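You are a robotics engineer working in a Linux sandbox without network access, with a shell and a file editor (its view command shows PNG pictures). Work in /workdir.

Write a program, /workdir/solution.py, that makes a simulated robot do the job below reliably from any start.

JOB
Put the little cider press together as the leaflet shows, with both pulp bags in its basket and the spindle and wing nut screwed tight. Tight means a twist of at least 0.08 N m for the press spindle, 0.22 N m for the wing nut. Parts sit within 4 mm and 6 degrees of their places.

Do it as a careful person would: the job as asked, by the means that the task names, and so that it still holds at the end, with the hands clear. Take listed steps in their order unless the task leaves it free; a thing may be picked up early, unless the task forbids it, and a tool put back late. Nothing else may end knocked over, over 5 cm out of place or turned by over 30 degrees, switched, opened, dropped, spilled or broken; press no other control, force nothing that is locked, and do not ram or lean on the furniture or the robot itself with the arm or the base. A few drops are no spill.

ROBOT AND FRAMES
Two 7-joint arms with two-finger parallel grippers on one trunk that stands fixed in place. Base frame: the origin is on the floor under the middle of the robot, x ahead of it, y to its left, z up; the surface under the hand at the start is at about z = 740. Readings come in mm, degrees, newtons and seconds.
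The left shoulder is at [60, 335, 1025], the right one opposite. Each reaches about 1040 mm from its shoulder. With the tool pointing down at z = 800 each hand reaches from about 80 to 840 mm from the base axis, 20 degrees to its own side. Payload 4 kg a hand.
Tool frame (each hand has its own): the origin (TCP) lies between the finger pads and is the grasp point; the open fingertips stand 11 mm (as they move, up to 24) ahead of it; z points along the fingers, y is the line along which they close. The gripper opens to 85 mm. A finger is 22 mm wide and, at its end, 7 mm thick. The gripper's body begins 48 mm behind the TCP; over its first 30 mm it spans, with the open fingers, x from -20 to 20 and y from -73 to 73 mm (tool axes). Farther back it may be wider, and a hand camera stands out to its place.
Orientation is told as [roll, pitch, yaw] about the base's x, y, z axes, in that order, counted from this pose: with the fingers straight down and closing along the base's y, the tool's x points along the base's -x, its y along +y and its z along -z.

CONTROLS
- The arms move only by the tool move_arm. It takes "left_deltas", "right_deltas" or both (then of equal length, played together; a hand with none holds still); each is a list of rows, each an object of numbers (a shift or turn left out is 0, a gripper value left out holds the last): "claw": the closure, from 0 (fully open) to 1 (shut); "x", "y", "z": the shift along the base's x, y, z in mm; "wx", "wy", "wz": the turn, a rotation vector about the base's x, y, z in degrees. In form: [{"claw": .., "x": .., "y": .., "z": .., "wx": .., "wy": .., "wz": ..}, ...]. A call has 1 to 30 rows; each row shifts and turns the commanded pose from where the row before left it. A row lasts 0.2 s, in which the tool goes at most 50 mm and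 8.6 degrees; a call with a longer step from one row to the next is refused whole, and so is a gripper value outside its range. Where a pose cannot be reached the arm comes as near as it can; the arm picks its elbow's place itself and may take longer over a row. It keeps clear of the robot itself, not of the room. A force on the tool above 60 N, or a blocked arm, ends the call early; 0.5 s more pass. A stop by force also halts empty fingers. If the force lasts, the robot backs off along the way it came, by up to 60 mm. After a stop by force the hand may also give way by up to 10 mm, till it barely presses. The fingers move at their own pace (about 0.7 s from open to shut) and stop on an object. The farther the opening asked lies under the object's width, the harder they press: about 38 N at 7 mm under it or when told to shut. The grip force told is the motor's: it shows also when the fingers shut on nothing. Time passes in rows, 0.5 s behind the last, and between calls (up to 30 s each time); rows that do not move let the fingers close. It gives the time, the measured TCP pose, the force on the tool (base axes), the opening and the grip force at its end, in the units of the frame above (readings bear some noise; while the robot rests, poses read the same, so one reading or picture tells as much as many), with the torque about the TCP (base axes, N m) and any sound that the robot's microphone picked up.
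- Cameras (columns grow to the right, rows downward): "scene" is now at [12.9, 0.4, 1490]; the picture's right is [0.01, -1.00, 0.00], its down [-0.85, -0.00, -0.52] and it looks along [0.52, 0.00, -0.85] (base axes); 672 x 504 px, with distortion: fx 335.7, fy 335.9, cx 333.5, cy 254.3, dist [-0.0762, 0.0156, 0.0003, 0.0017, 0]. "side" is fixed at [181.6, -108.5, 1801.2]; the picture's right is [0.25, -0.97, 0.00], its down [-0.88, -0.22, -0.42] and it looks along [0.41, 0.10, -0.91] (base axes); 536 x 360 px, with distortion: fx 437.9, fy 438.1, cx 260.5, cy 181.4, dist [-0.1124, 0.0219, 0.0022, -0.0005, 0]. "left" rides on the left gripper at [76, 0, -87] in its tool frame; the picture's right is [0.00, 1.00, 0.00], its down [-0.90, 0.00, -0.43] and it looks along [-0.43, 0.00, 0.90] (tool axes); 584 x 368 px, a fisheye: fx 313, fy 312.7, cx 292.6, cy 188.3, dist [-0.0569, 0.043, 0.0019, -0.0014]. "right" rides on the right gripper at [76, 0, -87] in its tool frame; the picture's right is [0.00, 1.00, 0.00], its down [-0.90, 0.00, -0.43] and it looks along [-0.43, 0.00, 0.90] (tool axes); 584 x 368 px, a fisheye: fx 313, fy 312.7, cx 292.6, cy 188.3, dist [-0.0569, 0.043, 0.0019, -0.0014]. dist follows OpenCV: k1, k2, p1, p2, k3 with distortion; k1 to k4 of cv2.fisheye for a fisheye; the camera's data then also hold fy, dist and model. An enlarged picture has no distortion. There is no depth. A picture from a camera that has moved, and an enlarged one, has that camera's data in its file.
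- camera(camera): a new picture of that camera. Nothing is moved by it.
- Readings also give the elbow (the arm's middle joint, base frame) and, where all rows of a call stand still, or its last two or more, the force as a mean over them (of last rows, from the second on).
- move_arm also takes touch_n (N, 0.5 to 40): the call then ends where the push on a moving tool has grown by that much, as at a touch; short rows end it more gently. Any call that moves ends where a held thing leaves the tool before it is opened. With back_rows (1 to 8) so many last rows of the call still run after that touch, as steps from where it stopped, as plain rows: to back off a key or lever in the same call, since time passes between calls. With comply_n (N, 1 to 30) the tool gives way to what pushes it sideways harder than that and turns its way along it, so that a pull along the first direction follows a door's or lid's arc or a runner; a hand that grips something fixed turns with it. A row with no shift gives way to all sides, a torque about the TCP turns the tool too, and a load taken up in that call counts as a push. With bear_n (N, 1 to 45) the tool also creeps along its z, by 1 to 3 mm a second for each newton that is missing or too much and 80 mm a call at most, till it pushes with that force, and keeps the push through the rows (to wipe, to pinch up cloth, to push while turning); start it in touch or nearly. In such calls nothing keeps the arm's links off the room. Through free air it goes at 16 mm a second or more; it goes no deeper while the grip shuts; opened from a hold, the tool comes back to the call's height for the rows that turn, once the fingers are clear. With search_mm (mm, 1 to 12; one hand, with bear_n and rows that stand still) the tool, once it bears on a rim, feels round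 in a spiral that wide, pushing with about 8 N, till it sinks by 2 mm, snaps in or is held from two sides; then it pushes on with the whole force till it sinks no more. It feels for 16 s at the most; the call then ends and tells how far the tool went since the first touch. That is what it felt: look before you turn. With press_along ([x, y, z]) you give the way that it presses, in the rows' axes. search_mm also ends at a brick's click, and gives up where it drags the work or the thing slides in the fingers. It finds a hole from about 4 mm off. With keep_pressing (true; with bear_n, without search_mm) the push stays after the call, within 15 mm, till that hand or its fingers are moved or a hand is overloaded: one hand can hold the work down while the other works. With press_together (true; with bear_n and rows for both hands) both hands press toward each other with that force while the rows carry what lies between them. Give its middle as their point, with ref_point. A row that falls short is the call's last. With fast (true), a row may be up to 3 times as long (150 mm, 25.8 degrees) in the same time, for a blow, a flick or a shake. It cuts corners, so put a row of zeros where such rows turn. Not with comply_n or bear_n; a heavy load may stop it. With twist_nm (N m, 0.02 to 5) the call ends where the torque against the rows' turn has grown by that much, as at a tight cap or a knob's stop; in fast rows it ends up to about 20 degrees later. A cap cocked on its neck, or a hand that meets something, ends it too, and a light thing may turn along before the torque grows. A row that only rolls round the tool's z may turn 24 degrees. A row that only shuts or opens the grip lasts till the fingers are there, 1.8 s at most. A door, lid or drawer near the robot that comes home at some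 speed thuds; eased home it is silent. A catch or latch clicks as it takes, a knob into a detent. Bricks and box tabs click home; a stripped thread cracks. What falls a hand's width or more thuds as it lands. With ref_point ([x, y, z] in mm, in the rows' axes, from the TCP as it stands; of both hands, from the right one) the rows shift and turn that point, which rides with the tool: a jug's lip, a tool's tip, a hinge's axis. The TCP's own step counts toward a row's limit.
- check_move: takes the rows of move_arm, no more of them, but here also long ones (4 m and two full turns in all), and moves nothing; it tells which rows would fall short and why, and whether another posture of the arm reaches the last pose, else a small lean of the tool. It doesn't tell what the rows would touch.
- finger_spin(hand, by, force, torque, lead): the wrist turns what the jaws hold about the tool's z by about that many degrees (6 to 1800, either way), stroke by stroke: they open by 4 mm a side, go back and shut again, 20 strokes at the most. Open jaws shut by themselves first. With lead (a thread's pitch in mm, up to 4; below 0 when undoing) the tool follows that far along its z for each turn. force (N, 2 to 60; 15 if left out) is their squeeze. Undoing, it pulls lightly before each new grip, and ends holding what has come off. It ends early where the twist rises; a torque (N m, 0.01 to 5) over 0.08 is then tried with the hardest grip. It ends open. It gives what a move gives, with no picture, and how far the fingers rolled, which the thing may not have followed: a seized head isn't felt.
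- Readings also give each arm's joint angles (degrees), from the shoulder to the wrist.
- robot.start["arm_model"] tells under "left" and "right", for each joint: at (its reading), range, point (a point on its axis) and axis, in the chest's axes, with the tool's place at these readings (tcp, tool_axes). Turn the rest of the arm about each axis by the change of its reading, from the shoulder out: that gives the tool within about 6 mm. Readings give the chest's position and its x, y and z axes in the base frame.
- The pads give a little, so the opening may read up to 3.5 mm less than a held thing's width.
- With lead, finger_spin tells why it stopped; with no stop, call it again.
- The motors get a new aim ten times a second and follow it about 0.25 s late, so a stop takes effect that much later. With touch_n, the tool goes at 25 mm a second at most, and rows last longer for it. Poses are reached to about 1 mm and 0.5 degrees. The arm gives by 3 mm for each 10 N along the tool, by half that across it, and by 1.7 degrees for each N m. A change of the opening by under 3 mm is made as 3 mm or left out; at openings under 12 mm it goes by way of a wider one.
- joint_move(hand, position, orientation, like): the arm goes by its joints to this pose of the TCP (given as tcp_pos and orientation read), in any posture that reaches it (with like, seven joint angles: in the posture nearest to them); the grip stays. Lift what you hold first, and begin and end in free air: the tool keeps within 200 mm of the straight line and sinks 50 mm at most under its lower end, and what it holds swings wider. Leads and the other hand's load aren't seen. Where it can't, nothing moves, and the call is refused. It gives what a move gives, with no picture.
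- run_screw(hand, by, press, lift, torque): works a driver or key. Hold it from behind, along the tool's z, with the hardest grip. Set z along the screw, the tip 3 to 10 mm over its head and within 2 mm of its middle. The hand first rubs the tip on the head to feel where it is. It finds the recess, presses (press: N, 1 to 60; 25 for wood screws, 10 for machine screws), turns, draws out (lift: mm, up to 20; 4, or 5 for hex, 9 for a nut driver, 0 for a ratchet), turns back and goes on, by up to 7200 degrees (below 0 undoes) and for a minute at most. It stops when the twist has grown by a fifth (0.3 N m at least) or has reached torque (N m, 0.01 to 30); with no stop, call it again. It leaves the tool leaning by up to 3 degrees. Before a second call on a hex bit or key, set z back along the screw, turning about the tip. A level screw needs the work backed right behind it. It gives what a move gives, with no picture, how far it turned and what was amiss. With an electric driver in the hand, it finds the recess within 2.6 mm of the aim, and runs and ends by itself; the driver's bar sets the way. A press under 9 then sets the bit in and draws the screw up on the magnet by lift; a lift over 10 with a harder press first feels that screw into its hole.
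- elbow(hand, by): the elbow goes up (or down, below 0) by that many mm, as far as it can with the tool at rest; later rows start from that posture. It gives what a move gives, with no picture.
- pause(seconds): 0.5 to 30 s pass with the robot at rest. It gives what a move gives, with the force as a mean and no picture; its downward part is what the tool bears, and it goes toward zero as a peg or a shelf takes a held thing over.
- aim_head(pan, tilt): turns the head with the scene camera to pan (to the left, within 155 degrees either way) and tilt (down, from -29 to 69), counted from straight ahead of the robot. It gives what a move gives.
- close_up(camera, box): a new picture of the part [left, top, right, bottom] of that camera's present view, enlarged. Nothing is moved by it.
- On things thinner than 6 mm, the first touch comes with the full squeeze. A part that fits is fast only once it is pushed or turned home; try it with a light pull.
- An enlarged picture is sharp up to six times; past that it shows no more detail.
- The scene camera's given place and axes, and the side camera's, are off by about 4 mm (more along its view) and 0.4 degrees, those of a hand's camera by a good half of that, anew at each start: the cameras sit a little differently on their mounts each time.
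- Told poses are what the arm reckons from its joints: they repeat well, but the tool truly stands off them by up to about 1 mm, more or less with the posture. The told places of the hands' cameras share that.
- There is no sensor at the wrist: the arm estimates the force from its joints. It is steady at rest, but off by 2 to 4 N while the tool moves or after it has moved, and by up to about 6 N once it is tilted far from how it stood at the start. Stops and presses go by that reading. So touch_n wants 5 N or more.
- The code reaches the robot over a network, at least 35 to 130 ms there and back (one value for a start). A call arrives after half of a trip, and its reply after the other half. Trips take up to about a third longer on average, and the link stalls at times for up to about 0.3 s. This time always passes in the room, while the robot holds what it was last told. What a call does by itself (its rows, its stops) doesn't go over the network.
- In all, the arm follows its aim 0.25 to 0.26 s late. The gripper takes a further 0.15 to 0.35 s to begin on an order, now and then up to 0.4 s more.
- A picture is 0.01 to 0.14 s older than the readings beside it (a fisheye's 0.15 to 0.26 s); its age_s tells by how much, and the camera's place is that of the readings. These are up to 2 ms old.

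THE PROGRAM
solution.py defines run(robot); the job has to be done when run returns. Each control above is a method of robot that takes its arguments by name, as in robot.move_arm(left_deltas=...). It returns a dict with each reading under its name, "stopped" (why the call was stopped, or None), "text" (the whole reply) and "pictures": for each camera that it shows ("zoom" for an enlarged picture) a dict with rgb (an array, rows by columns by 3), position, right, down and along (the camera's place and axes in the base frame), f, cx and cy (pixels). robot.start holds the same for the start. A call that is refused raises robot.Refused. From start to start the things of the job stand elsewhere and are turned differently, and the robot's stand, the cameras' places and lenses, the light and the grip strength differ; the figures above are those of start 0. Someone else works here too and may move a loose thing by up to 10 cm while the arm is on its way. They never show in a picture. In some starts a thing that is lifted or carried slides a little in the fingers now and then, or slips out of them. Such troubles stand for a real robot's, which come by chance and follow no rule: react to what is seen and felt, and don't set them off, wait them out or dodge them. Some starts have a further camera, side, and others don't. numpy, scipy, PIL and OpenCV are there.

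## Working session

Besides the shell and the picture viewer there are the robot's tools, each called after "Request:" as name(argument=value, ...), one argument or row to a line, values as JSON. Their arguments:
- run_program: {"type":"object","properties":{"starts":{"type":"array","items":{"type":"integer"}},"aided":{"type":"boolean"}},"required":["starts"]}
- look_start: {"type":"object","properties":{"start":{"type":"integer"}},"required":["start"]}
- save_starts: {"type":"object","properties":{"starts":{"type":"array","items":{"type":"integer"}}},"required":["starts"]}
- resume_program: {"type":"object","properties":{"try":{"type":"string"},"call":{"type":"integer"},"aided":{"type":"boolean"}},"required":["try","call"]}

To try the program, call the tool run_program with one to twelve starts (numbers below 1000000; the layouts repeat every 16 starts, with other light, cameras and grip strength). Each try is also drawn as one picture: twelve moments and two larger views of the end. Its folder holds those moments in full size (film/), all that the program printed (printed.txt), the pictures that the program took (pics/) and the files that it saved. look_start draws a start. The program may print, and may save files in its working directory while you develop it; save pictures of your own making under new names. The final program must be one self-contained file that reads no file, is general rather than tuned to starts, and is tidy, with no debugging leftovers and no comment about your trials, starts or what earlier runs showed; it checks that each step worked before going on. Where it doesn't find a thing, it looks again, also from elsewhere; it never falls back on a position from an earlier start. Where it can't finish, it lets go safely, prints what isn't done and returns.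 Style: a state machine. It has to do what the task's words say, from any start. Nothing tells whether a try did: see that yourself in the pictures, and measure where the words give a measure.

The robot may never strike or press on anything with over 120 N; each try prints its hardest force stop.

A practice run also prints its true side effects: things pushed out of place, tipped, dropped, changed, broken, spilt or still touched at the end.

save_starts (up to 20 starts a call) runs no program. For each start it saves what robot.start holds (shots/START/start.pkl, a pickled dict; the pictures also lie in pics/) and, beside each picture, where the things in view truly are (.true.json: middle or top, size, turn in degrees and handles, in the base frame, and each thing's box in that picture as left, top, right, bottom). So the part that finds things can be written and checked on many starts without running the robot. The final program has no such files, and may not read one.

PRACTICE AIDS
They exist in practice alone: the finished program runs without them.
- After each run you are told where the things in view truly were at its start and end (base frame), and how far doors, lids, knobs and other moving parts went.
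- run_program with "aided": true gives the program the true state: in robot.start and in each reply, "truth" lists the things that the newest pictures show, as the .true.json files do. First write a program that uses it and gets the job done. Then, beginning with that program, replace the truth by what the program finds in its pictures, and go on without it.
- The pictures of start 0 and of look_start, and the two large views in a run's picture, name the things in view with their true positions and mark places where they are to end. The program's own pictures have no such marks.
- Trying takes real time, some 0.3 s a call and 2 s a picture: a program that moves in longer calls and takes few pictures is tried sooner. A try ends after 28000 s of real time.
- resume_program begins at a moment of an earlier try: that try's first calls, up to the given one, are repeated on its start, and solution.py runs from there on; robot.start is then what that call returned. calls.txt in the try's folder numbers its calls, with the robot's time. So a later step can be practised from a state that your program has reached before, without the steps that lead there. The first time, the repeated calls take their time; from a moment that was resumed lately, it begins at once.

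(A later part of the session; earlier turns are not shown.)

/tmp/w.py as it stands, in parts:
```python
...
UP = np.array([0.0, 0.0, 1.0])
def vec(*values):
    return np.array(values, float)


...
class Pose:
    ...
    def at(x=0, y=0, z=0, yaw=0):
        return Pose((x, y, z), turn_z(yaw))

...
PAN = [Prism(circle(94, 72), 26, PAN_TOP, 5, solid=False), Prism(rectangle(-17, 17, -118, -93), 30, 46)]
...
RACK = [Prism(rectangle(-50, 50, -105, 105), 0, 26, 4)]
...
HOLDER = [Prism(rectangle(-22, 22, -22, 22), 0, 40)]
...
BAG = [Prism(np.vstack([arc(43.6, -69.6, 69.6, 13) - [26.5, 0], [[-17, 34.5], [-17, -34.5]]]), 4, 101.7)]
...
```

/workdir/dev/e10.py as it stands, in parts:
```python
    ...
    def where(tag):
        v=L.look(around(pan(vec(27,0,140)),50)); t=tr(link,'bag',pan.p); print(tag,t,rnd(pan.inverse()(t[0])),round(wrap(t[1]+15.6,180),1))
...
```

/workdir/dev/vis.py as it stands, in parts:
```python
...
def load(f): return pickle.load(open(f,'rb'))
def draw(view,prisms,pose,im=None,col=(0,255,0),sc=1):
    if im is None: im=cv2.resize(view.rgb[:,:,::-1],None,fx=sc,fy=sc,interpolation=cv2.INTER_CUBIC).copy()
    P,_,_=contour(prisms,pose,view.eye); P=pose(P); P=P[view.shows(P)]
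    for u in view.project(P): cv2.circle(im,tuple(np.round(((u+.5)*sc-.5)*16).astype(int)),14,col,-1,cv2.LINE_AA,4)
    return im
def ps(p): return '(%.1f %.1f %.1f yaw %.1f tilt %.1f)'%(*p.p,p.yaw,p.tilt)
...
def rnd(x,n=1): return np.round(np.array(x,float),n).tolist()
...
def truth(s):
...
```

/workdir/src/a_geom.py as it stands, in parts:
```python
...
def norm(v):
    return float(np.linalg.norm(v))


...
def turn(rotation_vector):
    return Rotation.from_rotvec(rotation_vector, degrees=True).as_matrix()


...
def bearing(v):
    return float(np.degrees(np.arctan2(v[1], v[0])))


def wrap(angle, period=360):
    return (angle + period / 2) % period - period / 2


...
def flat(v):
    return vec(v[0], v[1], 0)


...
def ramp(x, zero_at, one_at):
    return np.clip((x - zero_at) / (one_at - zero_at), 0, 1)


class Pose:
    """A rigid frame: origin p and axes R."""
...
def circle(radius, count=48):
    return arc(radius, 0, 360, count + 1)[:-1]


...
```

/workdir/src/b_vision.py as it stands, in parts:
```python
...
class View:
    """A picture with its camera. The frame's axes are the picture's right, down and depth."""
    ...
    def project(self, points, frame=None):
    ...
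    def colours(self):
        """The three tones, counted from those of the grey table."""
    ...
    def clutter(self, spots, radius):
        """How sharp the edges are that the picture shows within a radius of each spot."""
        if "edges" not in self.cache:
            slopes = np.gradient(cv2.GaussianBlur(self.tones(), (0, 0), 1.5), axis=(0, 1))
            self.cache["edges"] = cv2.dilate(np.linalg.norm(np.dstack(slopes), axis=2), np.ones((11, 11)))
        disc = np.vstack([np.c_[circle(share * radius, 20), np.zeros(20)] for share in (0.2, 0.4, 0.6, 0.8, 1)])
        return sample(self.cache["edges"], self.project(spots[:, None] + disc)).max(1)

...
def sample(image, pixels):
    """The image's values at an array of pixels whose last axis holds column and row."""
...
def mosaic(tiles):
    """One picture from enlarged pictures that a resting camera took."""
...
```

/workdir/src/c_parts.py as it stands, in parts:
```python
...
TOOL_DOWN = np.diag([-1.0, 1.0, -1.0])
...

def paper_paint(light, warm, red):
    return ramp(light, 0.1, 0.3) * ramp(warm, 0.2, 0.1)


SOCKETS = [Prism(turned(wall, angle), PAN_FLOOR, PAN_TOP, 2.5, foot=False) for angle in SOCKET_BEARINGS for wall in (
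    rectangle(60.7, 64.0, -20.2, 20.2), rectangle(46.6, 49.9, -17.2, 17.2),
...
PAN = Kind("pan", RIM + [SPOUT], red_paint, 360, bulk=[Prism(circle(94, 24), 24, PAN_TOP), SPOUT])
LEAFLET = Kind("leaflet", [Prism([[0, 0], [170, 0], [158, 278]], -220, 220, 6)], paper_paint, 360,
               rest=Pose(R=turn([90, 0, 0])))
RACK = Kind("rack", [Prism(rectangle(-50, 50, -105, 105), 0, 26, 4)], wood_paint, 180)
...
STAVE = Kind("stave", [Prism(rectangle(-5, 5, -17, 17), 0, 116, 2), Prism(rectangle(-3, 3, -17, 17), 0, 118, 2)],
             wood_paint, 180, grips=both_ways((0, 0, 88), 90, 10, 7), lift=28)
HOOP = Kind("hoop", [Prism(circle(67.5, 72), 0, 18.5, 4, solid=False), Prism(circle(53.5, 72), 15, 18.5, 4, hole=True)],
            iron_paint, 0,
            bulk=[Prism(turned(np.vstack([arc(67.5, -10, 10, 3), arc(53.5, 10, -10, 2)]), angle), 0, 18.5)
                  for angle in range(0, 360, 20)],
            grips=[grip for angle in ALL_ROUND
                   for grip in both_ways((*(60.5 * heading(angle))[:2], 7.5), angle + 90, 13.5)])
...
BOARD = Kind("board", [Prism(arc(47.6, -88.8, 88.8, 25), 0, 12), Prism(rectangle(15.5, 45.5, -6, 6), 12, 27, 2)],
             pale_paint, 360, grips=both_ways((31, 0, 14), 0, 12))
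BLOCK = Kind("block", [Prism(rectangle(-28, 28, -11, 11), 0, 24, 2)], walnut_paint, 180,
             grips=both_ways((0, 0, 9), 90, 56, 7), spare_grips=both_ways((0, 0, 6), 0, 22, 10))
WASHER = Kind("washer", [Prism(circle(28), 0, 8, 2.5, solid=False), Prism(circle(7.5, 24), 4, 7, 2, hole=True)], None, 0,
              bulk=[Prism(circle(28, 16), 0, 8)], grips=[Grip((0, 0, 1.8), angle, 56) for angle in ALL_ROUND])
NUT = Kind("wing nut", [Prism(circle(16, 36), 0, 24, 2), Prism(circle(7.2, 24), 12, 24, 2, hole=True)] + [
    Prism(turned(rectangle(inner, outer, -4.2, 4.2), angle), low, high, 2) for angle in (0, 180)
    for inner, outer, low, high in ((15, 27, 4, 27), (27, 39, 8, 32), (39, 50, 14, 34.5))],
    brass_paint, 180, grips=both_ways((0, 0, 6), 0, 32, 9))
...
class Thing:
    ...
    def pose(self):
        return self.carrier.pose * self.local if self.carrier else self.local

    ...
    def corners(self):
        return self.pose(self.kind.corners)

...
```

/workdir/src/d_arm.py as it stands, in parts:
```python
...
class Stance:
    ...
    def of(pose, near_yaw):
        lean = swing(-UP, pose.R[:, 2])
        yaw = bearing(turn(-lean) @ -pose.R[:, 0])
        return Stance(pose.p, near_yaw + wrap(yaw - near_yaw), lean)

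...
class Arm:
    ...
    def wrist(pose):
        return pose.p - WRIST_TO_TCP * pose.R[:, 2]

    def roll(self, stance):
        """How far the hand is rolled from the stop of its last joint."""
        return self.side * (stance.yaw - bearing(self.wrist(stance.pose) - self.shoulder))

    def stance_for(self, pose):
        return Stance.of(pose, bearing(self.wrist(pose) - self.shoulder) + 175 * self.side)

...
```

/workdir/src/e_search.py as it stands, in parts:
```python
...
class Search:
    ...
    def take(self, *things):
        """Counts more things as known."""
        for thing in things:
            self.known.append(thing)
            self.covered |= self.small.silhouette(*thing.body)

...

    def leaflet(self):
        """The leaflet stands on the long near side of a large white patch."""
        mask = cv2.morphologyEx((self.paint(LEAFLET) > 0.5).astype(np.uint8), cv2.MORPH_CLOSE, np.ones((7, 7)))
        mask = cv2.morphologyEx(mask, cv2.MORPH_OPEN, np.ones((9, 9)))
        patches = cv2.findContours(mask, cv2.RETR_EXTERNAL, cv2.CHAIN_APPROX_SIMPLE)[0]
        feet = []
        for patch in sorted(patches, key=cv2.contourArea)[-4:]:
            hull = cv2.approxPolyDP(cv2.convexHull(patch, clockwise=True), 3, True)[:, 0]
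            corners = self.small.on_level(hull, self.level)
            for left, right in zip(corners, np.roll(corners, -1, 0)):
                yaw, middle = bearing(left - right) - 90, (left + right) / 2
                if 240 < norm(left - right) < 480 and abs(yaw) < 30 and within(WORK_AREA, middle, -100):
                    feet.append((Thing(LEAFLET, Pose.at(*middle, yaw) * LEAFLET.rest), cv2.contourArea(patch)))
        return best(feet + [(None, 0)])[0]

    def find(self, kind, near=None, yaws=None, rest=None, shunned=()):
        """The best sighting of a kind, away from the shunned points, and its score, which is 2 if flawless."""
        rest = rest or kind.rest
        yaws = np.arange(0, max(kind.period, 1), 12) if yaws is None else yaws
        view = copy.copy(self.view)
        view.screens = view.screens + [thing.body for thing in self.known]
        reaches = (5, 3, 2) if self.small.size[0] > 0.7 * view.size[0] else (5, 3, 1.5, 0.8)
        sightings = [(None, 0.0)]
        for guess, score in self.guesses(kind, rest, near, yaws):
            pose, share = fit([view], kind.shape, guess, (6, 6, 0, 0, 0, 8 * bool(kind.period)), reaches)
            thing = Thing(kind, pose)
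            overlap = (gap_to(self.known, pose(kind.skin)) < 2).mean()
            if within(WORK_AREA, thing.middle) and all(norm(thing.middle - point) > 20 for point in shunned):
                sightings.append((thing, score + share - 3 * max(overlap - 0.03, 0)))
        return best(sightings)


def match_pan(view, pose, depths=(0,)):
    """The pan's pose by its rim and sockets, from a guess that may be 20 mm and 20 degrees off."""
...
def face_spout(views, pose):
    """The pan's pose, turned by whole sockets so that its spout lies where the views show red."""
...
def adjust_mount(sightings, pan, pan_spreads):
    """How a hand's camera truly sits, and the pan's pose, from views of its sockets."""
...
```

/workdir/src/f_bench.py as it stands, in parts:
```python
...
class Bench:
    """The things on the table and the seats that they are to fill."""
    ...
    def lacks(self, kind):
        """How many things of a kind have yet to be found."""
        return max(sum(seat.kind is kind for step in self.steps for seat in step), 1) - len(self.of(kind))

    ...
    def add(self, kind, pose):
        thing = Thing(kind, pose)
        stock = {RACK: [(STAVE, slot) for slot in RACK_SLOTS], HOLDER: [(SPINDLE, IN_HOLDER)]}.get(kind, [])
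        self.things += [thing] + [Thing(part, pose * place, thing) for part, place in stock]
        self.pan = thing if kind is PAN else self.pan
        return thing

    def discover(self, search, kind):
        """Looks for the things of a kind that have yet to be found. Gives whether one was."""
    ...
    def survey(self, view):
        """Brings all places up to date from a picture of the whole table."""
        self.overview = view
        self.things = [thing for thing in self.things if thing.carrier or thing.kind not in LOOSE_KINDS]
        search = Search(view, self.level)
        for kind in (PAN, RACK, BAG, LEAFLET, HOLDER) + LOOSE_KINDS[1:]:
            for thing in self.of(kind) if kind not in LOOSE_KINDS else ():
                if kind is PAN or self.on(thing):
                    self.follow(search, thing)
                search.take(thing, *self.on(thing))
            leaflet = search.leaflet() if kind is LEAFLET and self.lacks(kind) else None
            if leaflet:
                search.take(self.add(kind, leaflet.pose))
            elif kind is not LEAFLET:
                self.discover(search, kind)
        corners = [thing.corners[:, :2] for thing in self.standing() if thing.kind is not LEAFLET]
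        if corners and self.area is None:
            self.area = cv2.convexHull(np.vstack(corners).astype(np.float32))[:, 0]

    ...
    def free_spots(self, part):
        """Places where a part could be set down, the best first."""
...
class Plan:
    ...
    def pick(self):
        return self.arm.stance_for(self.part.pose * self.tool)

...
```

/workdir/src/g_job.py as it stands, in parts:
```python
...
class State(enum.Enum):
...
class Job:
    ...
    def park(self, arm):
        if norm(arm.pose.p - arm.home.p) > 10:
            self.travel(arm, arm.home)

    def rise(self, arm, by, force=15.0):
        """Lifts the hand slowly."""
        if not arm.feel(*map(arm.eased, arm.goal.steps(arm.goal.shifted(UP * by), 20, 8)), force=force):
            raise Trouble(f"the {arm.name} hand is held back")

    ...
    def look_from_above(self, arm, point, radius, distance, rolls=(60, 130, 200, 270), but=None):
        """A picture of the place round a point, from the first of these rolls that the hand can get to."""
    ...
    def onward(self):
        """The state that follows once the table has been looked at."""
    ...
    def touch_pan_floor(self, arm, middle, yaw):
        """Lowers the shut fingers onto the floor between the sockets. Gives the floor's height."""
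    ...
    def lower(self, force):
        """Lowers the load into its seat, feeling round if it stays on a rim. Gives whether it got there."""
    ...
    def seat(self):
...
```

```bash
        sightings = self.pan_sightings(builder, [(260, (40, 70)), (180, (110, 130)), (250, (180, 200)),
                                                 (180, (250, 230)), (230, (320, 290))])
        middle = np.mean([pose.p for _, pose in sightings], 0)
        bench.level = self.touch_pan_floor(builder, middle, bearing(middle - builder.shoulder) + 175) - PAN_FLOOR
        self.rise(builder, 30)
        guess = Pose.at(*middle[:2], bench.level, sightings[0][1].yaw)
        sightings = [(view, pose * Pose.at(yaw=45 * round(wrap(guess.yaw - pose.yaw) / 45))) for view, pose in sightings]
        builder.mount, pose = adjust_mount(sightings, guess, (20, 20, 0, 0, 0, 10))
        pose = face_spout([view for view, _ in sightings], pose)
        shift = flat(pose.p - seen.p)
        if norm(shift) > 25:
            raise Trouble("the pan has been moved")
        self.scene_shift = self.scene_shift + shift
        bench.overview.frame = bench.overview.frame.shifted(shift)
        for thing in bench.on(None):
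            thing.put(thing.pose.shifted(pose.p - seen.p))
        bench.pan.put(pose)
        sightings = self.pan_sightings(helper, [(270, (30, 60)), (200, (100, 70)), (240, (190, 150))])
        helper.mount, _ = adjust_mount(sightings, pose, (0.5, 0.5, 0.3, 0, 0, 0.2))
        self.builder, self.pan_is_sure = builder, True
        return State.PULL_PAN

    def pull_pan(self):
        bench, arm, pan = self.bench, self.builder, self.bench.pan
        span = flat(arm.shoulder - pan.pose.p)
        distance = min(norm(span) - EASY_REACH, LONGEST_PULL)
        if distance < 4:
            return State.CHOOSE
        ways = [heading(bearing(span) + angle) for angle in (0, 15, -15, 30, -30)]
        way = max(ways, key=lambda way: min(bench.room(arm, pan.pose.shifted(way * distance)(PAN.skin), pan), 15))
        self.touch_pan_floor(arm, pan.pose.p, bearing(way) + 90)
        self.rise(arm, 4)
        arm.feel(arm.goal.shifted(way * (39 + distance)), force=40)
        pulled = (arm.pose.p - pan.pose.p) @ way - 39
        arm.move(arm.goal.shifted(-way * 20))
        self.rise(arm, 35)
        pan.put(pan.pose.shifted(way * max(pulled, 0)))
        return State.FIND_PAN

    def find_pan(self):
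        pan = self.bench.pan
        for rolls in ((130, 60), (270, 200)):
            view = self.look_from_above(self.builder, pan.pose(vec(0, 0, PAN_TOP)), 125, 330 + 130 * bool(self.builder.load), rolls)
            pose, share = match_pan(view, pan.pose) if view else (None, 0)
            if share > 0.55:
                pan.put(pose)
                self.pan_is_sure = True
                return self.onward()
        raise Trouble("the pan is not where it was seen")

    # ------------------------------------------------------------ states: fetching a part

    def choose(self):
        bench, builder = self.bench, self.builder
        if not bench.open_seats():
            return State.FINISH
        seat = max(bench.open_seats()[0], key=lambda seat: norm(bench.pan.pose(seat.pose.p) - builder.shoulder))
        parts = bench.spare(seat.kind)
        if not parts:
            return State.SEEK if self.survey_is_fresh else State.SURVEY
        self.plan = direct_plan(bench, builder, parts, seat) or relay_plan(bench, self.arms, builder, parts, seat)
        if not self.plan:
            raise Trouble(f"no hand can take the {seat.kind.name}")
        return State.PICK

    def pick(self):
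        plan = self.plan
        arm, part, grip, before = plan.arm, plan.part, plan.grip, plan.pick
        self.travel(arm, plan.over(45), grip.opening)
        self.sight(arm, part)
        if norm(plan.pick.p - before.p) > 12 or plan.pick.angle_to(before) > 10:
            return State.CHOOSE
        self.survey_is_fresh = False
        arm.settle(plan.over(30), 0.8)
        if not arm.feel(plan.over(0), plan.pick):
            raise Trouble(f"the fingers met something beside the {part.kind.name}")
        arm.set_opening(0)
        if abs(arm.opening - grip.width) > 4:
            arm.set_opening(grip.opening)
            raise Trouble(f"the fingers did not get the {part.kind.name}")
        self.origin, hold = part.pose, arm.pose.inverse() * part.pose
        part.put(arm.pose * grip.centred(hold), arm)
        arm.load, arm.grip = part, grip
        self.rise(arm, part.kind.lift, force=30)
        self.look_at_load(arm, [hold])
        return State.SEAT if plan.seat else State.SET_DOWN

    def lay(self, arm, pose):
        """Takes the load to a pose and lowers it till it touches. Gives how high above the pose it then is."""
        def holding(rise):
            return arm.eased(arm.stance_for(pose.shifted(UP * rise) * arm.load.local.inverse()))

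        self.travel(arm, holding(arm.load.kind.lift + 5))
        self.look_at_load(arm)
        arm.feel(holding(4), force=7)
        arm.feel(holding(-4), force=5, pace=2)
        return arm.load.pose.p[2] - pose.p[2]

    def set_down(self):
        arm, part, goal = self.plan.arm, self.plan.part, self.plan.goal
        if self.lay(arm, goal) > 4:
            self.bench.shunned.append((None, goal(part.kind.middle)))
            self.rise(arm, 20)
            self.lay(arm, self.origin)
            self.let_go(arm)
            raise Trouble(f"something lies where the {part.kind.name} was to go")
        self.let_go(arm)
        part.put(goal)
        return State.CHOOSE

    # ------------------------------------------------------------ states: putting it together

    def over_seat(self, rise, aside=(0, 0, 0)):
        """The stance that holds the load so far above its seat."""
        arm, pose = self.plan.arm, self.bench.pan.pose * self.plan.goal.shifted(UP * rise + aside)
        return arm.eased(arm.stance_for(pose * arm.load.local.inverse()))

    def offset(self):
        """From the seat to the part."""
        return self.plan.part.pose.p - self.bench.pan.pose(self.plan.goal.p)

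    def aim(self):
        """Brings the load right over its seat."""
        arm, seat = self.plan.arm, self.plan.seat
        for _ in range(3):
            self.look_at_load(arm)
            self.look_at_pan(arm)
            miss = norm(flat(self.offset()))
            if miss > 3 and not arm.feel(self.over_seat(seat.hover)):
                raise Trouble(f"the {seat.kind.name} met something over its seat")
            arm.settle(self.over_seat(seat.hover), 0.3)
            if miss < 1.2:
                return

    def lower(self, force):
        """Lowers the load into its seat, feeling round if it stays on a rim. Gives whether it got there."""
        arm, seat = self.plan.arm, self.plan.seat
        highest = seat.release + 4.5
        if seat.kind is SPINDLE:
            beside = 12 * unit(flat(arm.shoulder - arm.pose.p))
            arm.feel(self.over_seat(seat.release + 8, beside), force=6)
            arm.feel(self.over_seat(seat.release - 8, beside), force=6, pace=1.5)
            highest = self.offset()[2] - 1.2
            self.rise(arm, 5)
            arm.settle(self.over_seat(highest + 5), 0.3)
        stances = [self.over_seat(rise) for rise in np.linspace(self.offset()[2], seat.release + 3, 4)[1:]]
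        if arm.feel(*stances, force=6):
            arm.feel(self.over_seat(seat.release - 5 * (seat.kind is not BAG)), force=6, pace=1.5)
        if self.offset()[2] > highest:
            arm.bear(force, search_mm=3)
        return self.offset()[2] <= highest

    def seat(self):
        arm, seat = self.plan.arm, self.plan.seat
        self.travel(arm, self.over_seat(seat.hover, seat.aside))
        for force in (10, 16, 25):
            self.aim()
            if self.lower(force):
                break
            self.rise(arm, seat.hover - self.offset()[2], force=30)
        else:
            raise Trouble(f"the {seat.kind.name} does not go into its seat")
        if seat.kind in (SPINDLE, NUT):
            return State.SCREW_SPINDLE if seat.kind is SPINDLE else State.SCREW_NUT
        if seat.kind is STAVE:
            arm.bear(force)
        self.let_go(arm, self.bench.pan)
        return State.CHECK

    def screw_spindle(self):
        arm, spindle = self.plan.arm, self.plan.part
        spindle.put(self.bench.pan.pose * self.plan.goal, self.bench.pan)
        arm.load = None
        for _ in range(7):
            reply = self.link.call("finger_spin", hand=arm.name, by=720, force=20, torque=SPINDLE_TWIST, lead=THREAD_LEAD)
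            arm.goal = arm.stance
            if reply["stopped"]:
                break
        self.rise(arm, 45)
        if "twist" not in (reply["stopped"] or ""):
            raise Trouble("the spindle does not get tight")
        return State.CHECK

    def turn_nut(self, arm, nut):
        """One stroke, as far as the wrist rolls. Gives whether the twist ended it."""
        roll = arm.roll(arm.stance)
        angle = min(roll - 60 if arm.side > 0 else 286 - roll, 232)
        rows = [{"wz": -8.0}] * max(int(angle / 8), 1)
        return not arm.play(rows, bear_n=7, twist_nm=NUT_TWIST)

    def screw_nut(self):
        arm, nut, grip, pan = self.plan.arm, self.plan.part, self.plan.grip, self.bench.pan
        for _ in range(40):
            stopped = self.turn_nut(arm, nut)
            self.let_go(arm, pan)
            if stopped and self.offset()[2] < 3:
                return State.CHECK
            arm.move(Stance(arm.goal.p, arm.goal.yaw + 180))
            view = arm.look(around(nut.pose.p, 60, 35))
            pose, share = fit([view], NUT.shape, nut.pose, (0.7, 0.7, 1.5, 0, 0, 3), (3, 1.5, 0.8))
            nut.put(Pose.at(*pose.p, pose.yaw + 180), pan)
            stance = Stance.of(nut.pose * grip.tool, arm.goal.yaw)
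            arm.settle(stance.at_height(arm.goal.p[2]))
            if not arm.feel(stance):
                raise Trouble("the fingers met the wing nut")
            arm.set_opening(0)
            nut.put(nut.pose, arm)
            arm.load = nut
        raise Trouble("the wing nut does not get tight")

    def check(self):
        bench, plan = self.bench, self.plan
        arm, part, seat = plan.arm, plan.part, plan.seat
        place = bench.pan.pose * plan.goal
        part.put(place, bench.pan)
        arm.move(arm.eased(arm.goal.shifted(UP * 35)))
        view = arm.look(np.vstack([around(corner, 15) for corner in part.corners]), bench.screens(part))
        pose, share = fit([view], part.kind.shape, place, (3, 3, 2, 1, 1, 5 * bool(part.kind.period)))
        part.seat, self.troubles = seat, 0
        return State.CHOOSE if any(seat.kind is step[0].kind for step in bench.open_seats()) else State.SURVEY

    # ------------------------------------------------------------ states: trouble and the end

    def recover(self):
        self.pan_is_sure = False
        for arm in self.arms:
            arm.goal = arm.stance
            if norm(arm.pose.p - arm.home.p) > 10:
                arm.feel(arm.eased(arm.goal.shifted(UP * 30)), force=25)
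        return State.SURVEY

    def give_up(self):
        for arm in self.arms:
            if arm.load:
                self.lay(arm, self.origin)
                self.let_go(arm)
        return State.FINISH

    def finish(self):
        missing = [seat.kind.name for step in self.bench.open_seats() for seat in step]
        print("Not done: " + ", ".join(missing) + "." if missing else "The press is put together.")
        for arm in self.arms:
            self.park(arm)
        return State.END


def run(robot):
    Job(robot).run()
E
sed -i 's/\[a-e\]_/[a-z]_/' dev/vis.py; python3 -V; timeout 100 python3 -c "exec(open('/workdir/dev/vis.py').read()); print(len(hand_skin(30)))"
```

```text
Python 3.13.15
1995
```

```bash
cd /workdir; cat > dev/t7.py <<'E'
exec(open('/workdir/dev/vis.py').read())
import time
ims=[]
for f in sorted(glob.glob('/workdir/runs/022_start*/mosaic.pkl')):
    s=int(f.split('start')[1].split('/')[0]); v=View(load(f)); t0=time.time(); B=Bench(); B.survey(v); im=v.rgb[:,:,::-1].copy()
    for th in B.things: draw(v,th.kind.shape,th.pose,im)
    part=B.of(BAG)[0]; sp=B.free_spots(part)
    for i,p in enumerate(sp[:25]): cv2.circle(im,tuple(v.project(p).astype(int)),6 if i==0 else 3,(0,0,255),-1)
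    print(s,'%.0fs'%(time.time()-t0),[k.name for k in (PAN,RACK,LEAFLET,HOLDER)+LOOSE_KINDS if B.lacks(k)],[ps(Pose(t.pose.p,t.pose.R@LEAFLET.rest.R.T)) for t in B.of(LEAFLET)],len(sp),rnd(v.clutter(np.array(sp[:25:4]),55),3))
    ims.append(cv2.resize(im[:,200:1380],(885,380)))
cv2.imwrite('/tmp/a.png',np.vstack([np.hstack(ims[i:i+2]) for i in range(0,6,2)])); cv2.imwrite('/tmp/b.png',np.vstack([np.hstack(ims[i:i+2]) for i in range(6,12,2)]))
E
timeout 400 python3 dev/t7.py
cat > dev/t8.py <<'E'
exec(open('/workdir/dev/vis.py').read())
import time
rng=np.random.default_rng(0)
for d,P0 in (('006_start8',Pose.at(588,103,740,-16)),('006_start4',Pose.at(518,112,740,-175)),('006_start13',Pose.at(580,43,740,-89))):
  for h in 'LR':
    G=P0*Pose.at(*rng.uniform(-12,12,2),0,rng.uniform(-12,12)); S=[]; t0=time.time(); o=[]
    for i in range(0,8,2):
        v=View(load(f'/workdir/runs/{d}/cal{h}{i}.pkl')); p,q=match_pan(v,G,(0,8,-8)); o.append('%s %.2f'%(rnd(np.r_[p.p-P0.p,wrap(p.yaw-P0.yaw)],0),q))
        if q>.65: S.append((v,p))
    m,p=adjust_mount(S,Pose.at(*S[0][1].p[:2],740,S[0][1].yaw),(20,20,0,0,0,10))
    print(d,h,'%.1fs'%(time.time()-t0),o,rnd(m,2),ps(p),round(face_spout([v for v,_ in S],p*Pose.at(yaw=90)).yaw))
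E
timeout 400 python3 dev/t8.py
```

```text
16 5s ['wing nut'] ['(368.2 -496.9 740.0 yaw -0.3 tilt 0.0)'] 146 [0.07, 0.136, 0.199, 0.191, 0.155, 0.256, 0.262]
17 5s [] ['(763.7 127.6 740.0 yaw 1.8 tilt 0.0)'] 85 [0.013, 0.013, 0.013, 0.013, 0.029, 0.063, 0.078]
18 4s [] ['(865.3 111.8 740.0 yaw 17.2 tilt 0.0)'] 73 [0.017, 0.017, 0.019, 0.019, 0.025, 0.125, 0.042]
19 5s [] ['(780.0 134.8 740.0 yaw 4.9 tilt 0.0)'] 161 [0.015, 0.014, 0.015, 0.117, 0.117, 0.117, 0.117]
21 4s ['board', 'washer'] ['(762.8 99.0 740.0 yaw -2.9 tilt 0.0)'] 92 [0.089, 0.011, 0.181, 0.022, 0.094, 0.175, 0.258]
22 5s [] ['(817.8 83.9 740.0 yaw -5.5 tilt 0.0)'] 82 [0.01, 0.154, 0.047, 0.047, 0.02, 0.035, 0.102]
23 4s [] ['(820.0 54.4 740.0 yaw 15.1 tilt 0.0)'] 56 [0.014, 0.016, 0.263, 0.197, 0.059, 0.058, 0.158]
25 4s [] ['(853.6 179.1 740.0 yaw -0.3 tilt 0.0)'] 39 [0.01, 0.2, 0.302, 0.27, 0.32, 0.241, 0.319]
26 4s [] ['(812.3 206.0 740.0 yaw 6.5 tilt 0.0)'] 122 [0.012, 0.146, 0.088, 0.21, 0.21, 0.21, 0.21]
27 6s ['leaflet'] [] 108 [0.07, 0.007, 0.013, 0.007, 0.014, 0.011, 0.101]
30 4s [] ['(846.8 62.6 740.0 yaw 7.9 tilt 0.0)'] 85 [0.015, 0.123, 0.13, 0.209, 0.198, 0.227, 0.203]
31 4s [] ['(810.0 194.9 740.0 yaw 11.8 tilt 0.0)'] 120 [0.029, 0.038, 0.039, 0.011, 0.012, 0.018, 0.094]
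006_start8 L 1.1s ['[5.0, 2.0, -5.0, 0.0] 0.93', '[4.0, 1.0, -6.0, 0.0] 0.94', '[1.0, 3.0, -4.0, 0.0] 0.96', '[0.0, 2.0, -5.0, 0.0] 0.95'] [2.95, -3.02, -5.07, -0.66, -0.3, 0.15] (588.7 103.9 740.0 yaw -16.0 tilt 0.0) -151
006_start8 R 0.7s ['[-3.0, 5.0, 6.0, 0.0] 0.89', '[-4.0, 5.0, 6.0, 0.0] 0.98', '[3.0, 5.0, 8.0, 0.0] 0.92', '[3.0, 1.0, 9.0, 0.0] 0.96'] [0.74, 1.05, 8.71, -0.14, 0.03, -0.74] (588.7 105.4 740.0 yaw -15.1 tilt 0.0) 120
006_start4 L 1.4s ['[1.0, 2.0, -5.0, 0.0] 0.95', '[2.0, 3.0, -4.0, 0.0] 0.91', '[0.0, -1.0, -4.0, 0.0] 0.97', '[2.0, -1.0, -3.0, 0.0] 0.96'] [-0.74, 1.35, -4.21, 0.16, -0.11, 0.89] (518.8 111.9 740.0 yaw -175.6 tilt 0.0) -41
006_start4 R 1.2s ['[-1.0, 1.0, 0.0, 0.0] 0.94', '[-1.0, -0.0, -2.0, 0.0] 0.99', '[0.0, 3.0, 0.0, 0.0] 0.98', '[2.0, 1.0, 1.0, 0.0] 0.97'] [1.96, -0.52, 0.75, -0.41, -0.16, 0.65] (518.2 113.0 740.0 yaw -175.6 tilt 0.0) -41
006_start13 L 1.3s ['[1.0, 3.0, -1.0, 0.0] 0.97', '[2.0, 3.0, -1.0, 0.0] 0.93', '[-2.0, -3.0, 4.0, -3.0] 0.32', '[1.0, 0.0, -2.0, 0.0] 0.96'] [-0.46, -1.55, -1.6, -0.21, -0.11, 0.46] (580.7 44.4 740.0 yaw -89.1 tilt 0.0) 46
006_start13 R 0.3s ['[3.0, 1.0, -2.0, 0.0] 0.95', '[2.0, 1.0, -3.0, 0.0] 0.97', '[1.0, -1.0, -1.0, 0.0] 0.97', '[-2.0, -1.0, -2.0, 0.0] 0.96'] [-1.46, -1.57, -1.94, -0.17, -0.13, -0.84] (580.0 43.4 740.0 yaw -87.9 tilt 0.0) -88
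```

View /tmp/a.png

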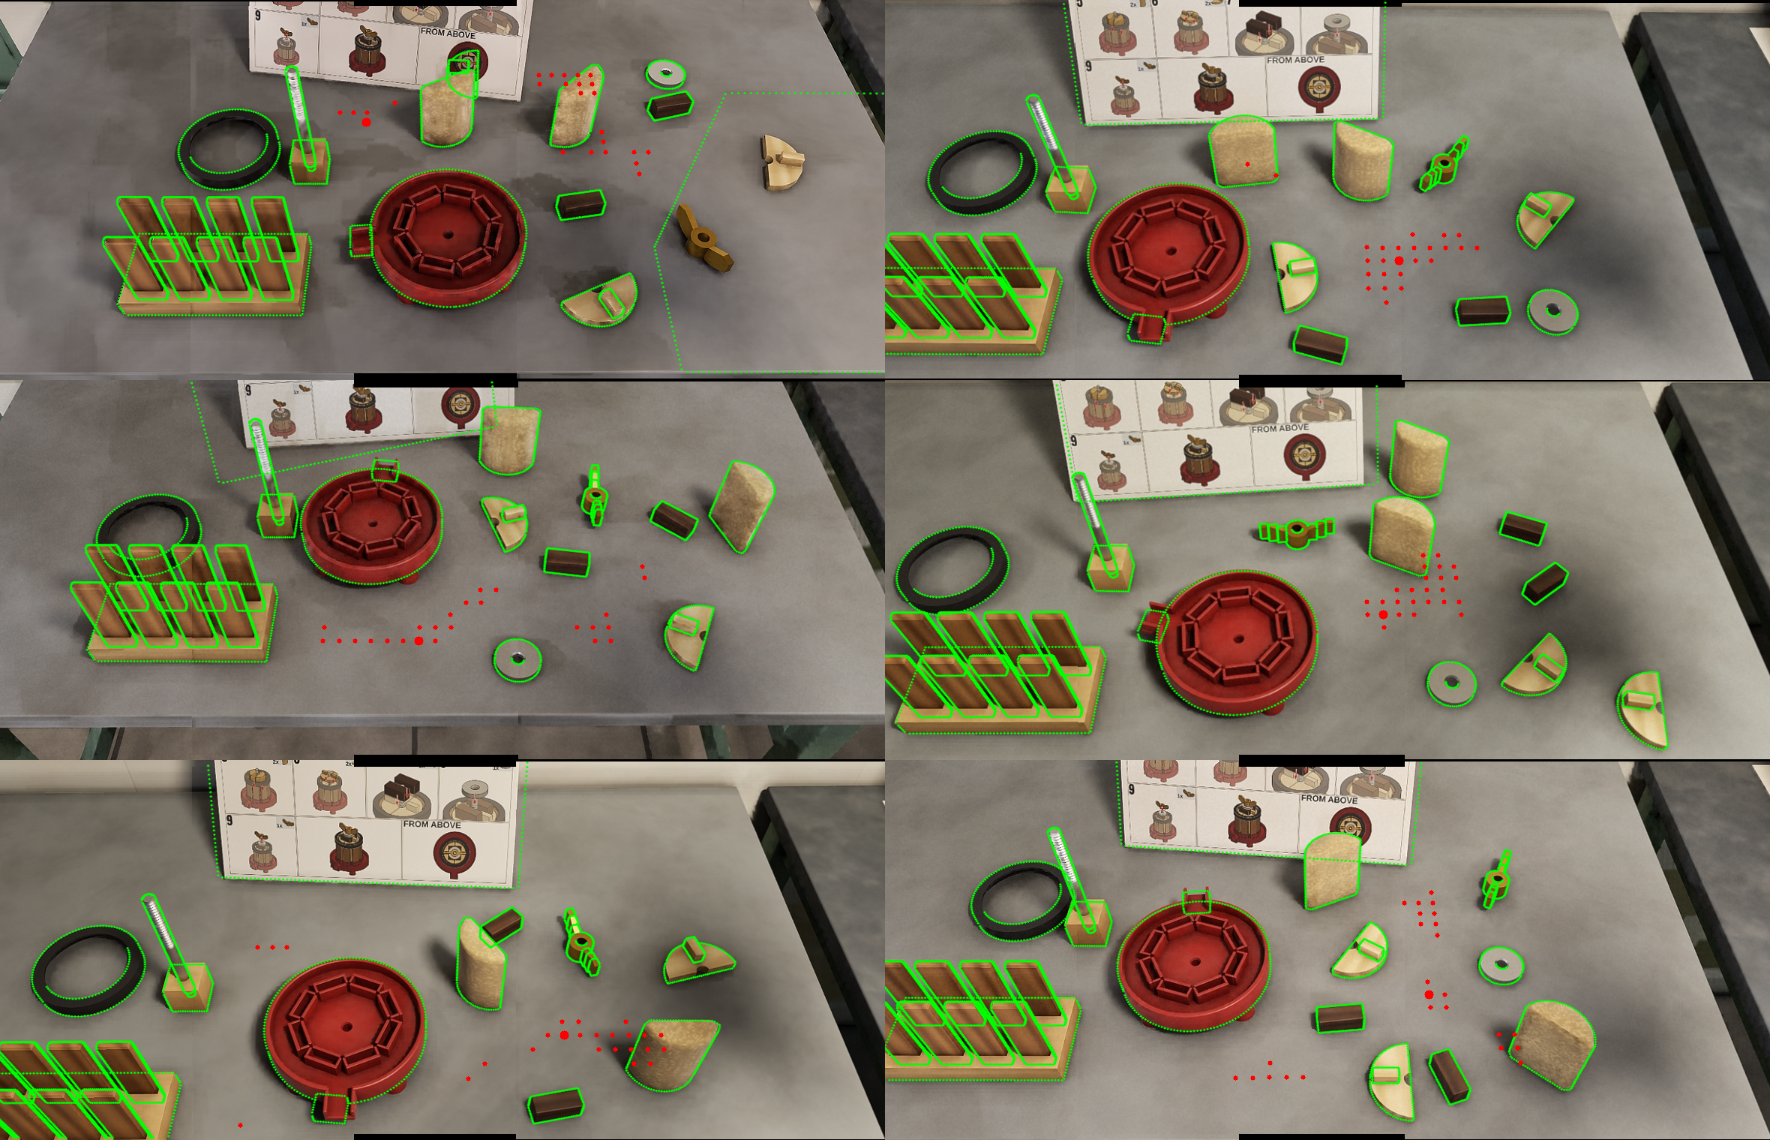

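View /tmp/b.png

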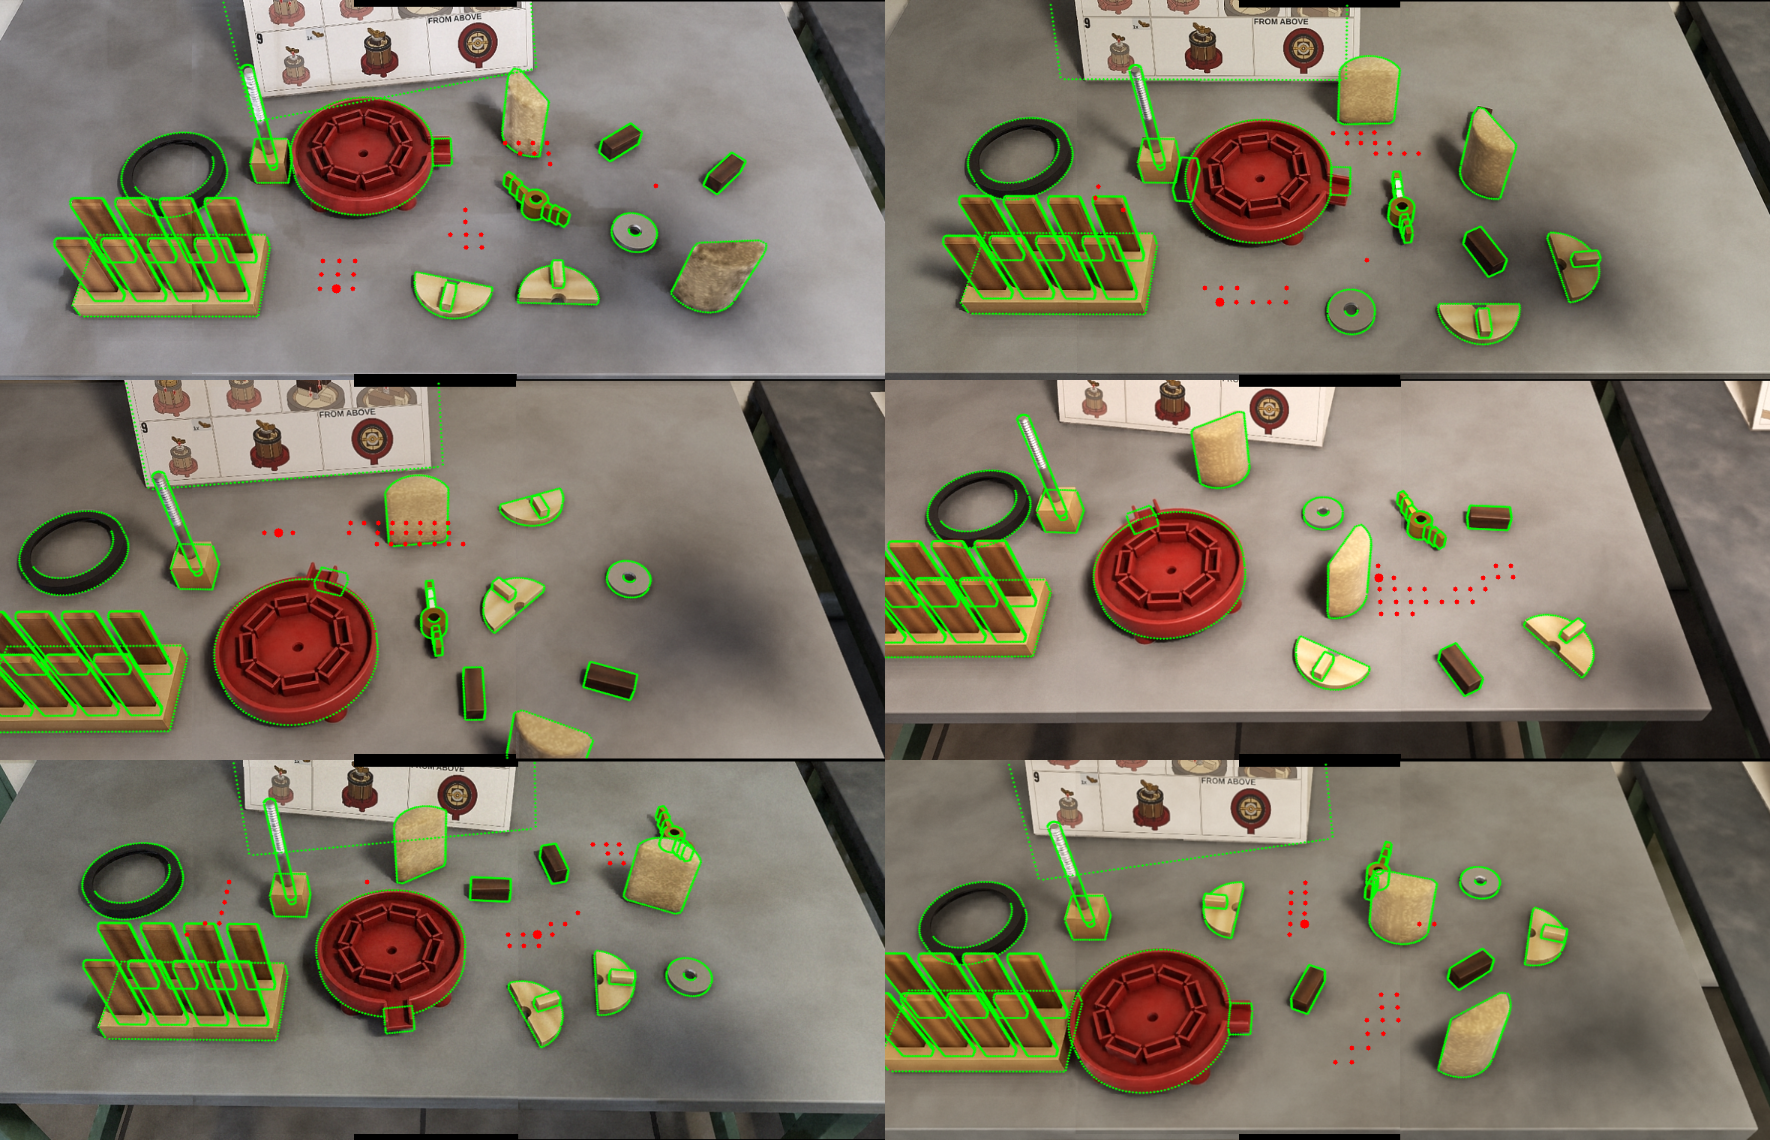

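```bash
cd /workdir; python3 - <<'E'
S='/workdir/src/e_search.py'
s=open(S).read()
a=s.index("    def leaflet(self):"); b=s.index("    def find(self")
s=s[:a]+'''    def leaflet(self):
        """The leaflet's foot is a long straight step from the table to bright paper. Gives its pose, if any."""
        light, covered = self.small.colours()[0], self.covered.astype(np.float32)
        grid = np.moveaxis(np.mgrid[520:1080:3, -600:750:3, 0:1].astype(float), 0, -1)[:, :, 0]
        feet = []
        for yaw in np.arange(-21, 22, 1.5):
            points = Pose.at(z=self.level, yaw=yaw)(grid)
            pixels = self.small.project(points)
            tone, unseen = sample(light, pixels), sample(covered, pixels)
            behind, before = np.roll(tone, -2, 0), np.roll(tone, 2, 0)
            step = ramp(behind - before, 0.05, 0.25) * ramp(behind, -0.1, 0.1) * (before > -2.5)
            step = np.where(unseen > 0, 0.5, step).astype(np.float32)
            scores = (1.6 * cv2.blur(step, (140, 1)) - 0.7 * cv2.blur(step, (164, 1)) - points[..., 0] / 1000)[2:-2]
            place = np.unravel_index(scores.argmax(), scores.shape)
            feet.append((Pose.at(*points[2:-2][place], yaw) * LEAFLET.rest, scores[place] + points[2:-2][place][0] / 1000,
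                         scores[place]))
        pose, share, _ = max(feet, key=lambda foot: foot[2])
        return pose if share > 0.55 else None

'''+s[b:]
s=s.replace("                if kind is PAN","                if kind is PAN")
open(S,'w').write(s)
F='/workdir/src/f_bench.py'
s=open(F).read()
s=s.replace('''            leaflet = search.leaflet() if kind is LEAFLET and self.lacks(kind) else None
            if leaflet:
                search.take(self.add(kind, leaflet.pose))
            elif kind is not LEAFLET:
                self.discover(search, kind)
''','''            if kind is not LEAFLET:
                self.discover(search, kind)
            elif self.lacks(kind) and (pose := search.leaflet()):
                search.take(self.add(kind, pose))
''')
open(F,'w').write(s)
C='/workdir/src/c_parts.py'
s=open(C).read()
s=s.replace('''def paper_paint(light, warm, red):
    return ramp(light, 0.1, 0.3) * ramp(warm, 0.2, 0.1)


''','').replace("-220, 220, 6)], paper_paint, 360,\n               rest=","-215, 215, 6)], None, 360,\n               rest=")
open(C,'w').write(s)
E
timeout 400 python3 dev/t7.py
cat > dev/fake.py <<'E'
"""Kinematic stand-in: checks the planner on the 16 layouts."""
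exec(open('/workdir/dev/vis.py').read())
import time
EXTRA={0:((666,169),(537,-332),(858,-354)),1:((618,327),(663,-168),(446,-276)),2:((715,219),(753,-228),(490,-100)),3:((621,275),(687,33),(457,-155)),5:((558,311),(632,-194),(330,-100)),6:((664,313),(745,-251),(605,-238)),7:((670,222),(600,-130),(561,-256)),9:((670,218),(588,-106),(446,-38)),10:((623,316),(539,1),(615,-259)),11:((725,364),(704,-140),(736,-5)),14:((716,203),(839,-357),(586,-330)),15:((674,315),(761,-85),(757,-233)),
 4:((570,300),(680,-200),(480,-220)),8:((667,266),(650,-380),(640,-60)),12:((610,350),(560,-300),(400,-200)),13:((660,230),(600,-350),(720,-80))}
class Fake:
    class Refused(Exception): pass
    def __init__(s,st):
        s.start=st; s.r=dict(st); s.t=0; s.calls=0
    def move_arm(s,left_deltas=None,right_deltas=None,**o):
        h='left' if left_deltas else 'right'; rows=left_deltas or right_deltas; r=s.r; s.calls+=1
        assert 1<=len(rows)<=30
        p=np.array(r[h+'_tcp_pos'],float); R=Rotation.from_euler('xyz',r[h+'_orientation'],degrees=True).as_matrix(); stop=None
        for row in rows:
            d=vec(*[row.get(k,0) for k in 'xyz']); w=vec(*[row.get(k,0) for k in ('wx','wy','wz')])
            assert norm(d)<=50 and norm(w)<=8.6,row
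            p=p+d; R=turn(w)@R; s.t+=max(.2,norm(d)/25*('touch_n' in o))
            if 'claw' in row:
                op=float(np.interp(row['claw'],[0,.25,.5,.7,.85,1],[85.2,64.3,42.4,25.2,12.4,0])); s.t+=.8
                r[h+'_opening']=op if op>1 or not J.plan else J.plan.grip.width
            if 'touch_n' in o and J.floor(h,p,R): stop='touch'; break
        if 'twist_nm' in o: stop='twist'; p[2]-=17
        s.t+=.6
        r[h+'_tcp_pos']=p; r[h+'_orientation']=Rotation.from_matrix(R).as_euler('xyz',degrees=True)
        A=J.arms[h=='right']; pose=Pose(p,R@TOOL_DOWN); w=A.wrist(pose); r[h+'_elbow']=(w+A.shoulder)/2+UP*200
        ja=list(r[h+'_joint angles']); ja[6]=180-A.roll(A.stance_for(pose)); r[h+'_joint angles']=ja
        return dict(r,stopped=stop)
    def finger_spin(s,**o): return dict(s.r,stopped='twist')
class J2(Job):
    def floor(s,h,p,R):
        A=s.arms[h=='right']; pose=Pose(p,R@TOOL_DOWN)
        if not A.load: return s.st in('calibrate','pull_pan') and pose(vec(0,0,24))[2]<776
        foot=(pose*A.load.local).p
        if s.st=='seat' and A.load.kind is not BAG:
            sp=s.bench.pan.pose(s.plan.goal.p); return foot[2]<sp[2]+s.plan.seat.release+3*(norm(flat(foot-sp))>6)
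        return s.st=='set_down' and foot[2]<740
    def survey(s):
        for a in s.arms: s.park(a)
        return s.onward()
    def pan_sightings(s,arm,vp):
        print('   views',arm.name,[bool(s.look_from_above(arm,s.bench.pan.pose(vec(0,0,54)),125,d,r)) for d,r in vp])
    def calibrate(s):
        s.pan_sightings(s.arms[0],[(260,(40,70)),(180,(110,130)),(250,(180,200)),(180,(250,230)),(230,(320,290))])
        s.touch_pan_floor(s.arms[0],s.bench.pan.pose.p,bearing(s.bench.pan.pose.p-s.arms[0].shoulder)+175); s.rise(s.arms[0],30)
        s.pan_sightings(s.arms[1],[(270,(30,60)),(200,(100,70)),(240,(190,150))]); s.builder=s.arms[0]; s.pan_is_sure=True; return State.PULL_PAN
    def sight(s,*a): pass
    def look_at_load(s,*a): pass
    def look_at_pan(s,*a): pass
class V:
    screens=[]
    def clutter(s,sp,r): return np.zeros(len(sp))
Arm.look=lambda s,*a: V()
match_pan=lambda v,p,*a:(p,1.)
fit=lambda v,sh,p,*a,**k:(p,1.)
for n in map(int,sys.argv[1:]):
    T=truth(n); R=Fake(load(f'/workdir/shots/{n}/start.pkl')); J=J2(R); B=J.bench; B.overview=V()
    for k,p in T:
        if k!='stave': B.add(dict(pan=PAN,hoop=HOOP,bag=BAG,board=BOARD,block=BLOCK)[k],p)
    c=np.mean([p.p for k,p in T if k=='stave'],0); B.add(RACK,Pose.at(c[0],c[1],740))
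    for k,p in zip((HOLDER,NUT,WASHER),EXTRA[n]): B.add(k,Pose.at(*p,740,n*37*(k is NUT)))
    B.area=cv2.convexHull(np.vstack([t.corners[:,:2] for t in B.things]).astype(np.float32))[:,0]
    B.add(LEAFLET,Pose.at(c[0]+340,c[1]-250,740)*LEAFLET.rest)
    st=State.SURVEY; log=[]; t0=time.time(); print('layout',n)
    for i in range(200):
        if st is State.END: break
        J.st=st.name.lower()
        try: nx=getattr(J,J.st)()
        except Trouble as e: print('  TROUBLE',J.st,e,J.plan and J.plan.part.kind.name); break
        if st is State.CHOOSE and nx is State.PICK and J.plan.part.kind is not STAVE:
            P=J.plan; log.append('%s:%s%s c%.1f'%(P.part.kind.name[-5:],P.arm.name[0],'' if P.seat else '>(%.0f,%.0f) lean%.0f'%(*P.goal.p[:2],norm(P.pick.lean)),P.cost))
        st=nx
    print('  ',' | '.join(log)); print('   robot %.0fs calls %d cpu %.0fs'%(R.t,R.calls,time.time()-t0),flush=True)
E
timeout 250 python3 dev/fake.py 0 2
```

```text
16 4s [] ['(836.8 80.1 740.0 yaw -9.0 tilt 0.0)'] 138 [0.011, 0.034, 0.07, 0.04, 0.256, 0.262, 0.268]
17 4s [] ['(763.1 133.1 740.0 yaw 3.0 tilt 0.0)'] 85 [0.013, 0.013, 0.013, 0.013, 0.029, 0.063, 0.078]
18 4s [] ['(896.8 88.6 740.0 yaw 4.5 tilt 0.0)'] 73 [0.017, 0.017, 0.019, 0.019, 0.025, 0.125, 0.042]
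19 5s [] ['(774.5 151.2 740.0 yaw 4.5 tilt 0.0)'] 159 [0.015, 0.014, 0.015, 0.117, 0.117, 0.117, 0.117]
21 4s ['board', 'washer'] ['(757.4 101.5 740.0 yaw -3.0 tilt 0.0)'] 92 [0.089, 0.011, 0.181, 0.022, 0.094, 0.175, 0.258]
22 5s [] ['(814.1 83.4 740.0 yaw -4.5 tilt 0.0)'] 82 [0.01, 0.154, 0.047, 0.047, 0.02, 0.035, 0.102]
23 4s [] ['(845.8 55.0 740.0 yaw 9.0 tilt 0.0)'] 56 [0.014, 0.016, 0.263, 0.197, 0.059, 0.058, 0.158]
25 4s [] ['(853.0 156.0 740.0 yaw 0.0 tilt 0.0)'] 39 [0.01, 0.2, 0.302, 0.27, 0.32, 0.241, 0.319]
26 4s [] ['(810.3 220.9 740.0 yaw 6.0 tilt 0.0)'] 122 [0.012, 0.146, 0.088, 0.21, 0.21, 0.21, 0.21]
27 5s [] ['(911.8 206.8 740.0 yaw -7.5 tilt 0.0)'] 108 [0.07, 0.007, 0.013, 0.007, 0.014, 0.011, 0.101]
30 4s ['leaflet'] [] 111 [0.189, 0.203, 0.025, 0.274, 0.294, 0.298, 0.134]
31 5s [] ['(851.3 231.8 740.0 yaw -3.0 tilt 0.0)'] 120 [0.029, 0.036, 0.014, 0.054, 0.012, 0.018, 0.094]
layout 0
   views left [True, True, True, True, True]
   views right [True, True, True]
  TROUBLE seat the left hand touched something on its way stave
   
   robot 76s calls 31 cpu 1s
layout 2
   views left [True, True, True, True, True]
   views right [True, True, True]
  TROUBLE seat the left hand touched something on its way stave
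   
   robot 106s calls 43 cpu 1s
```

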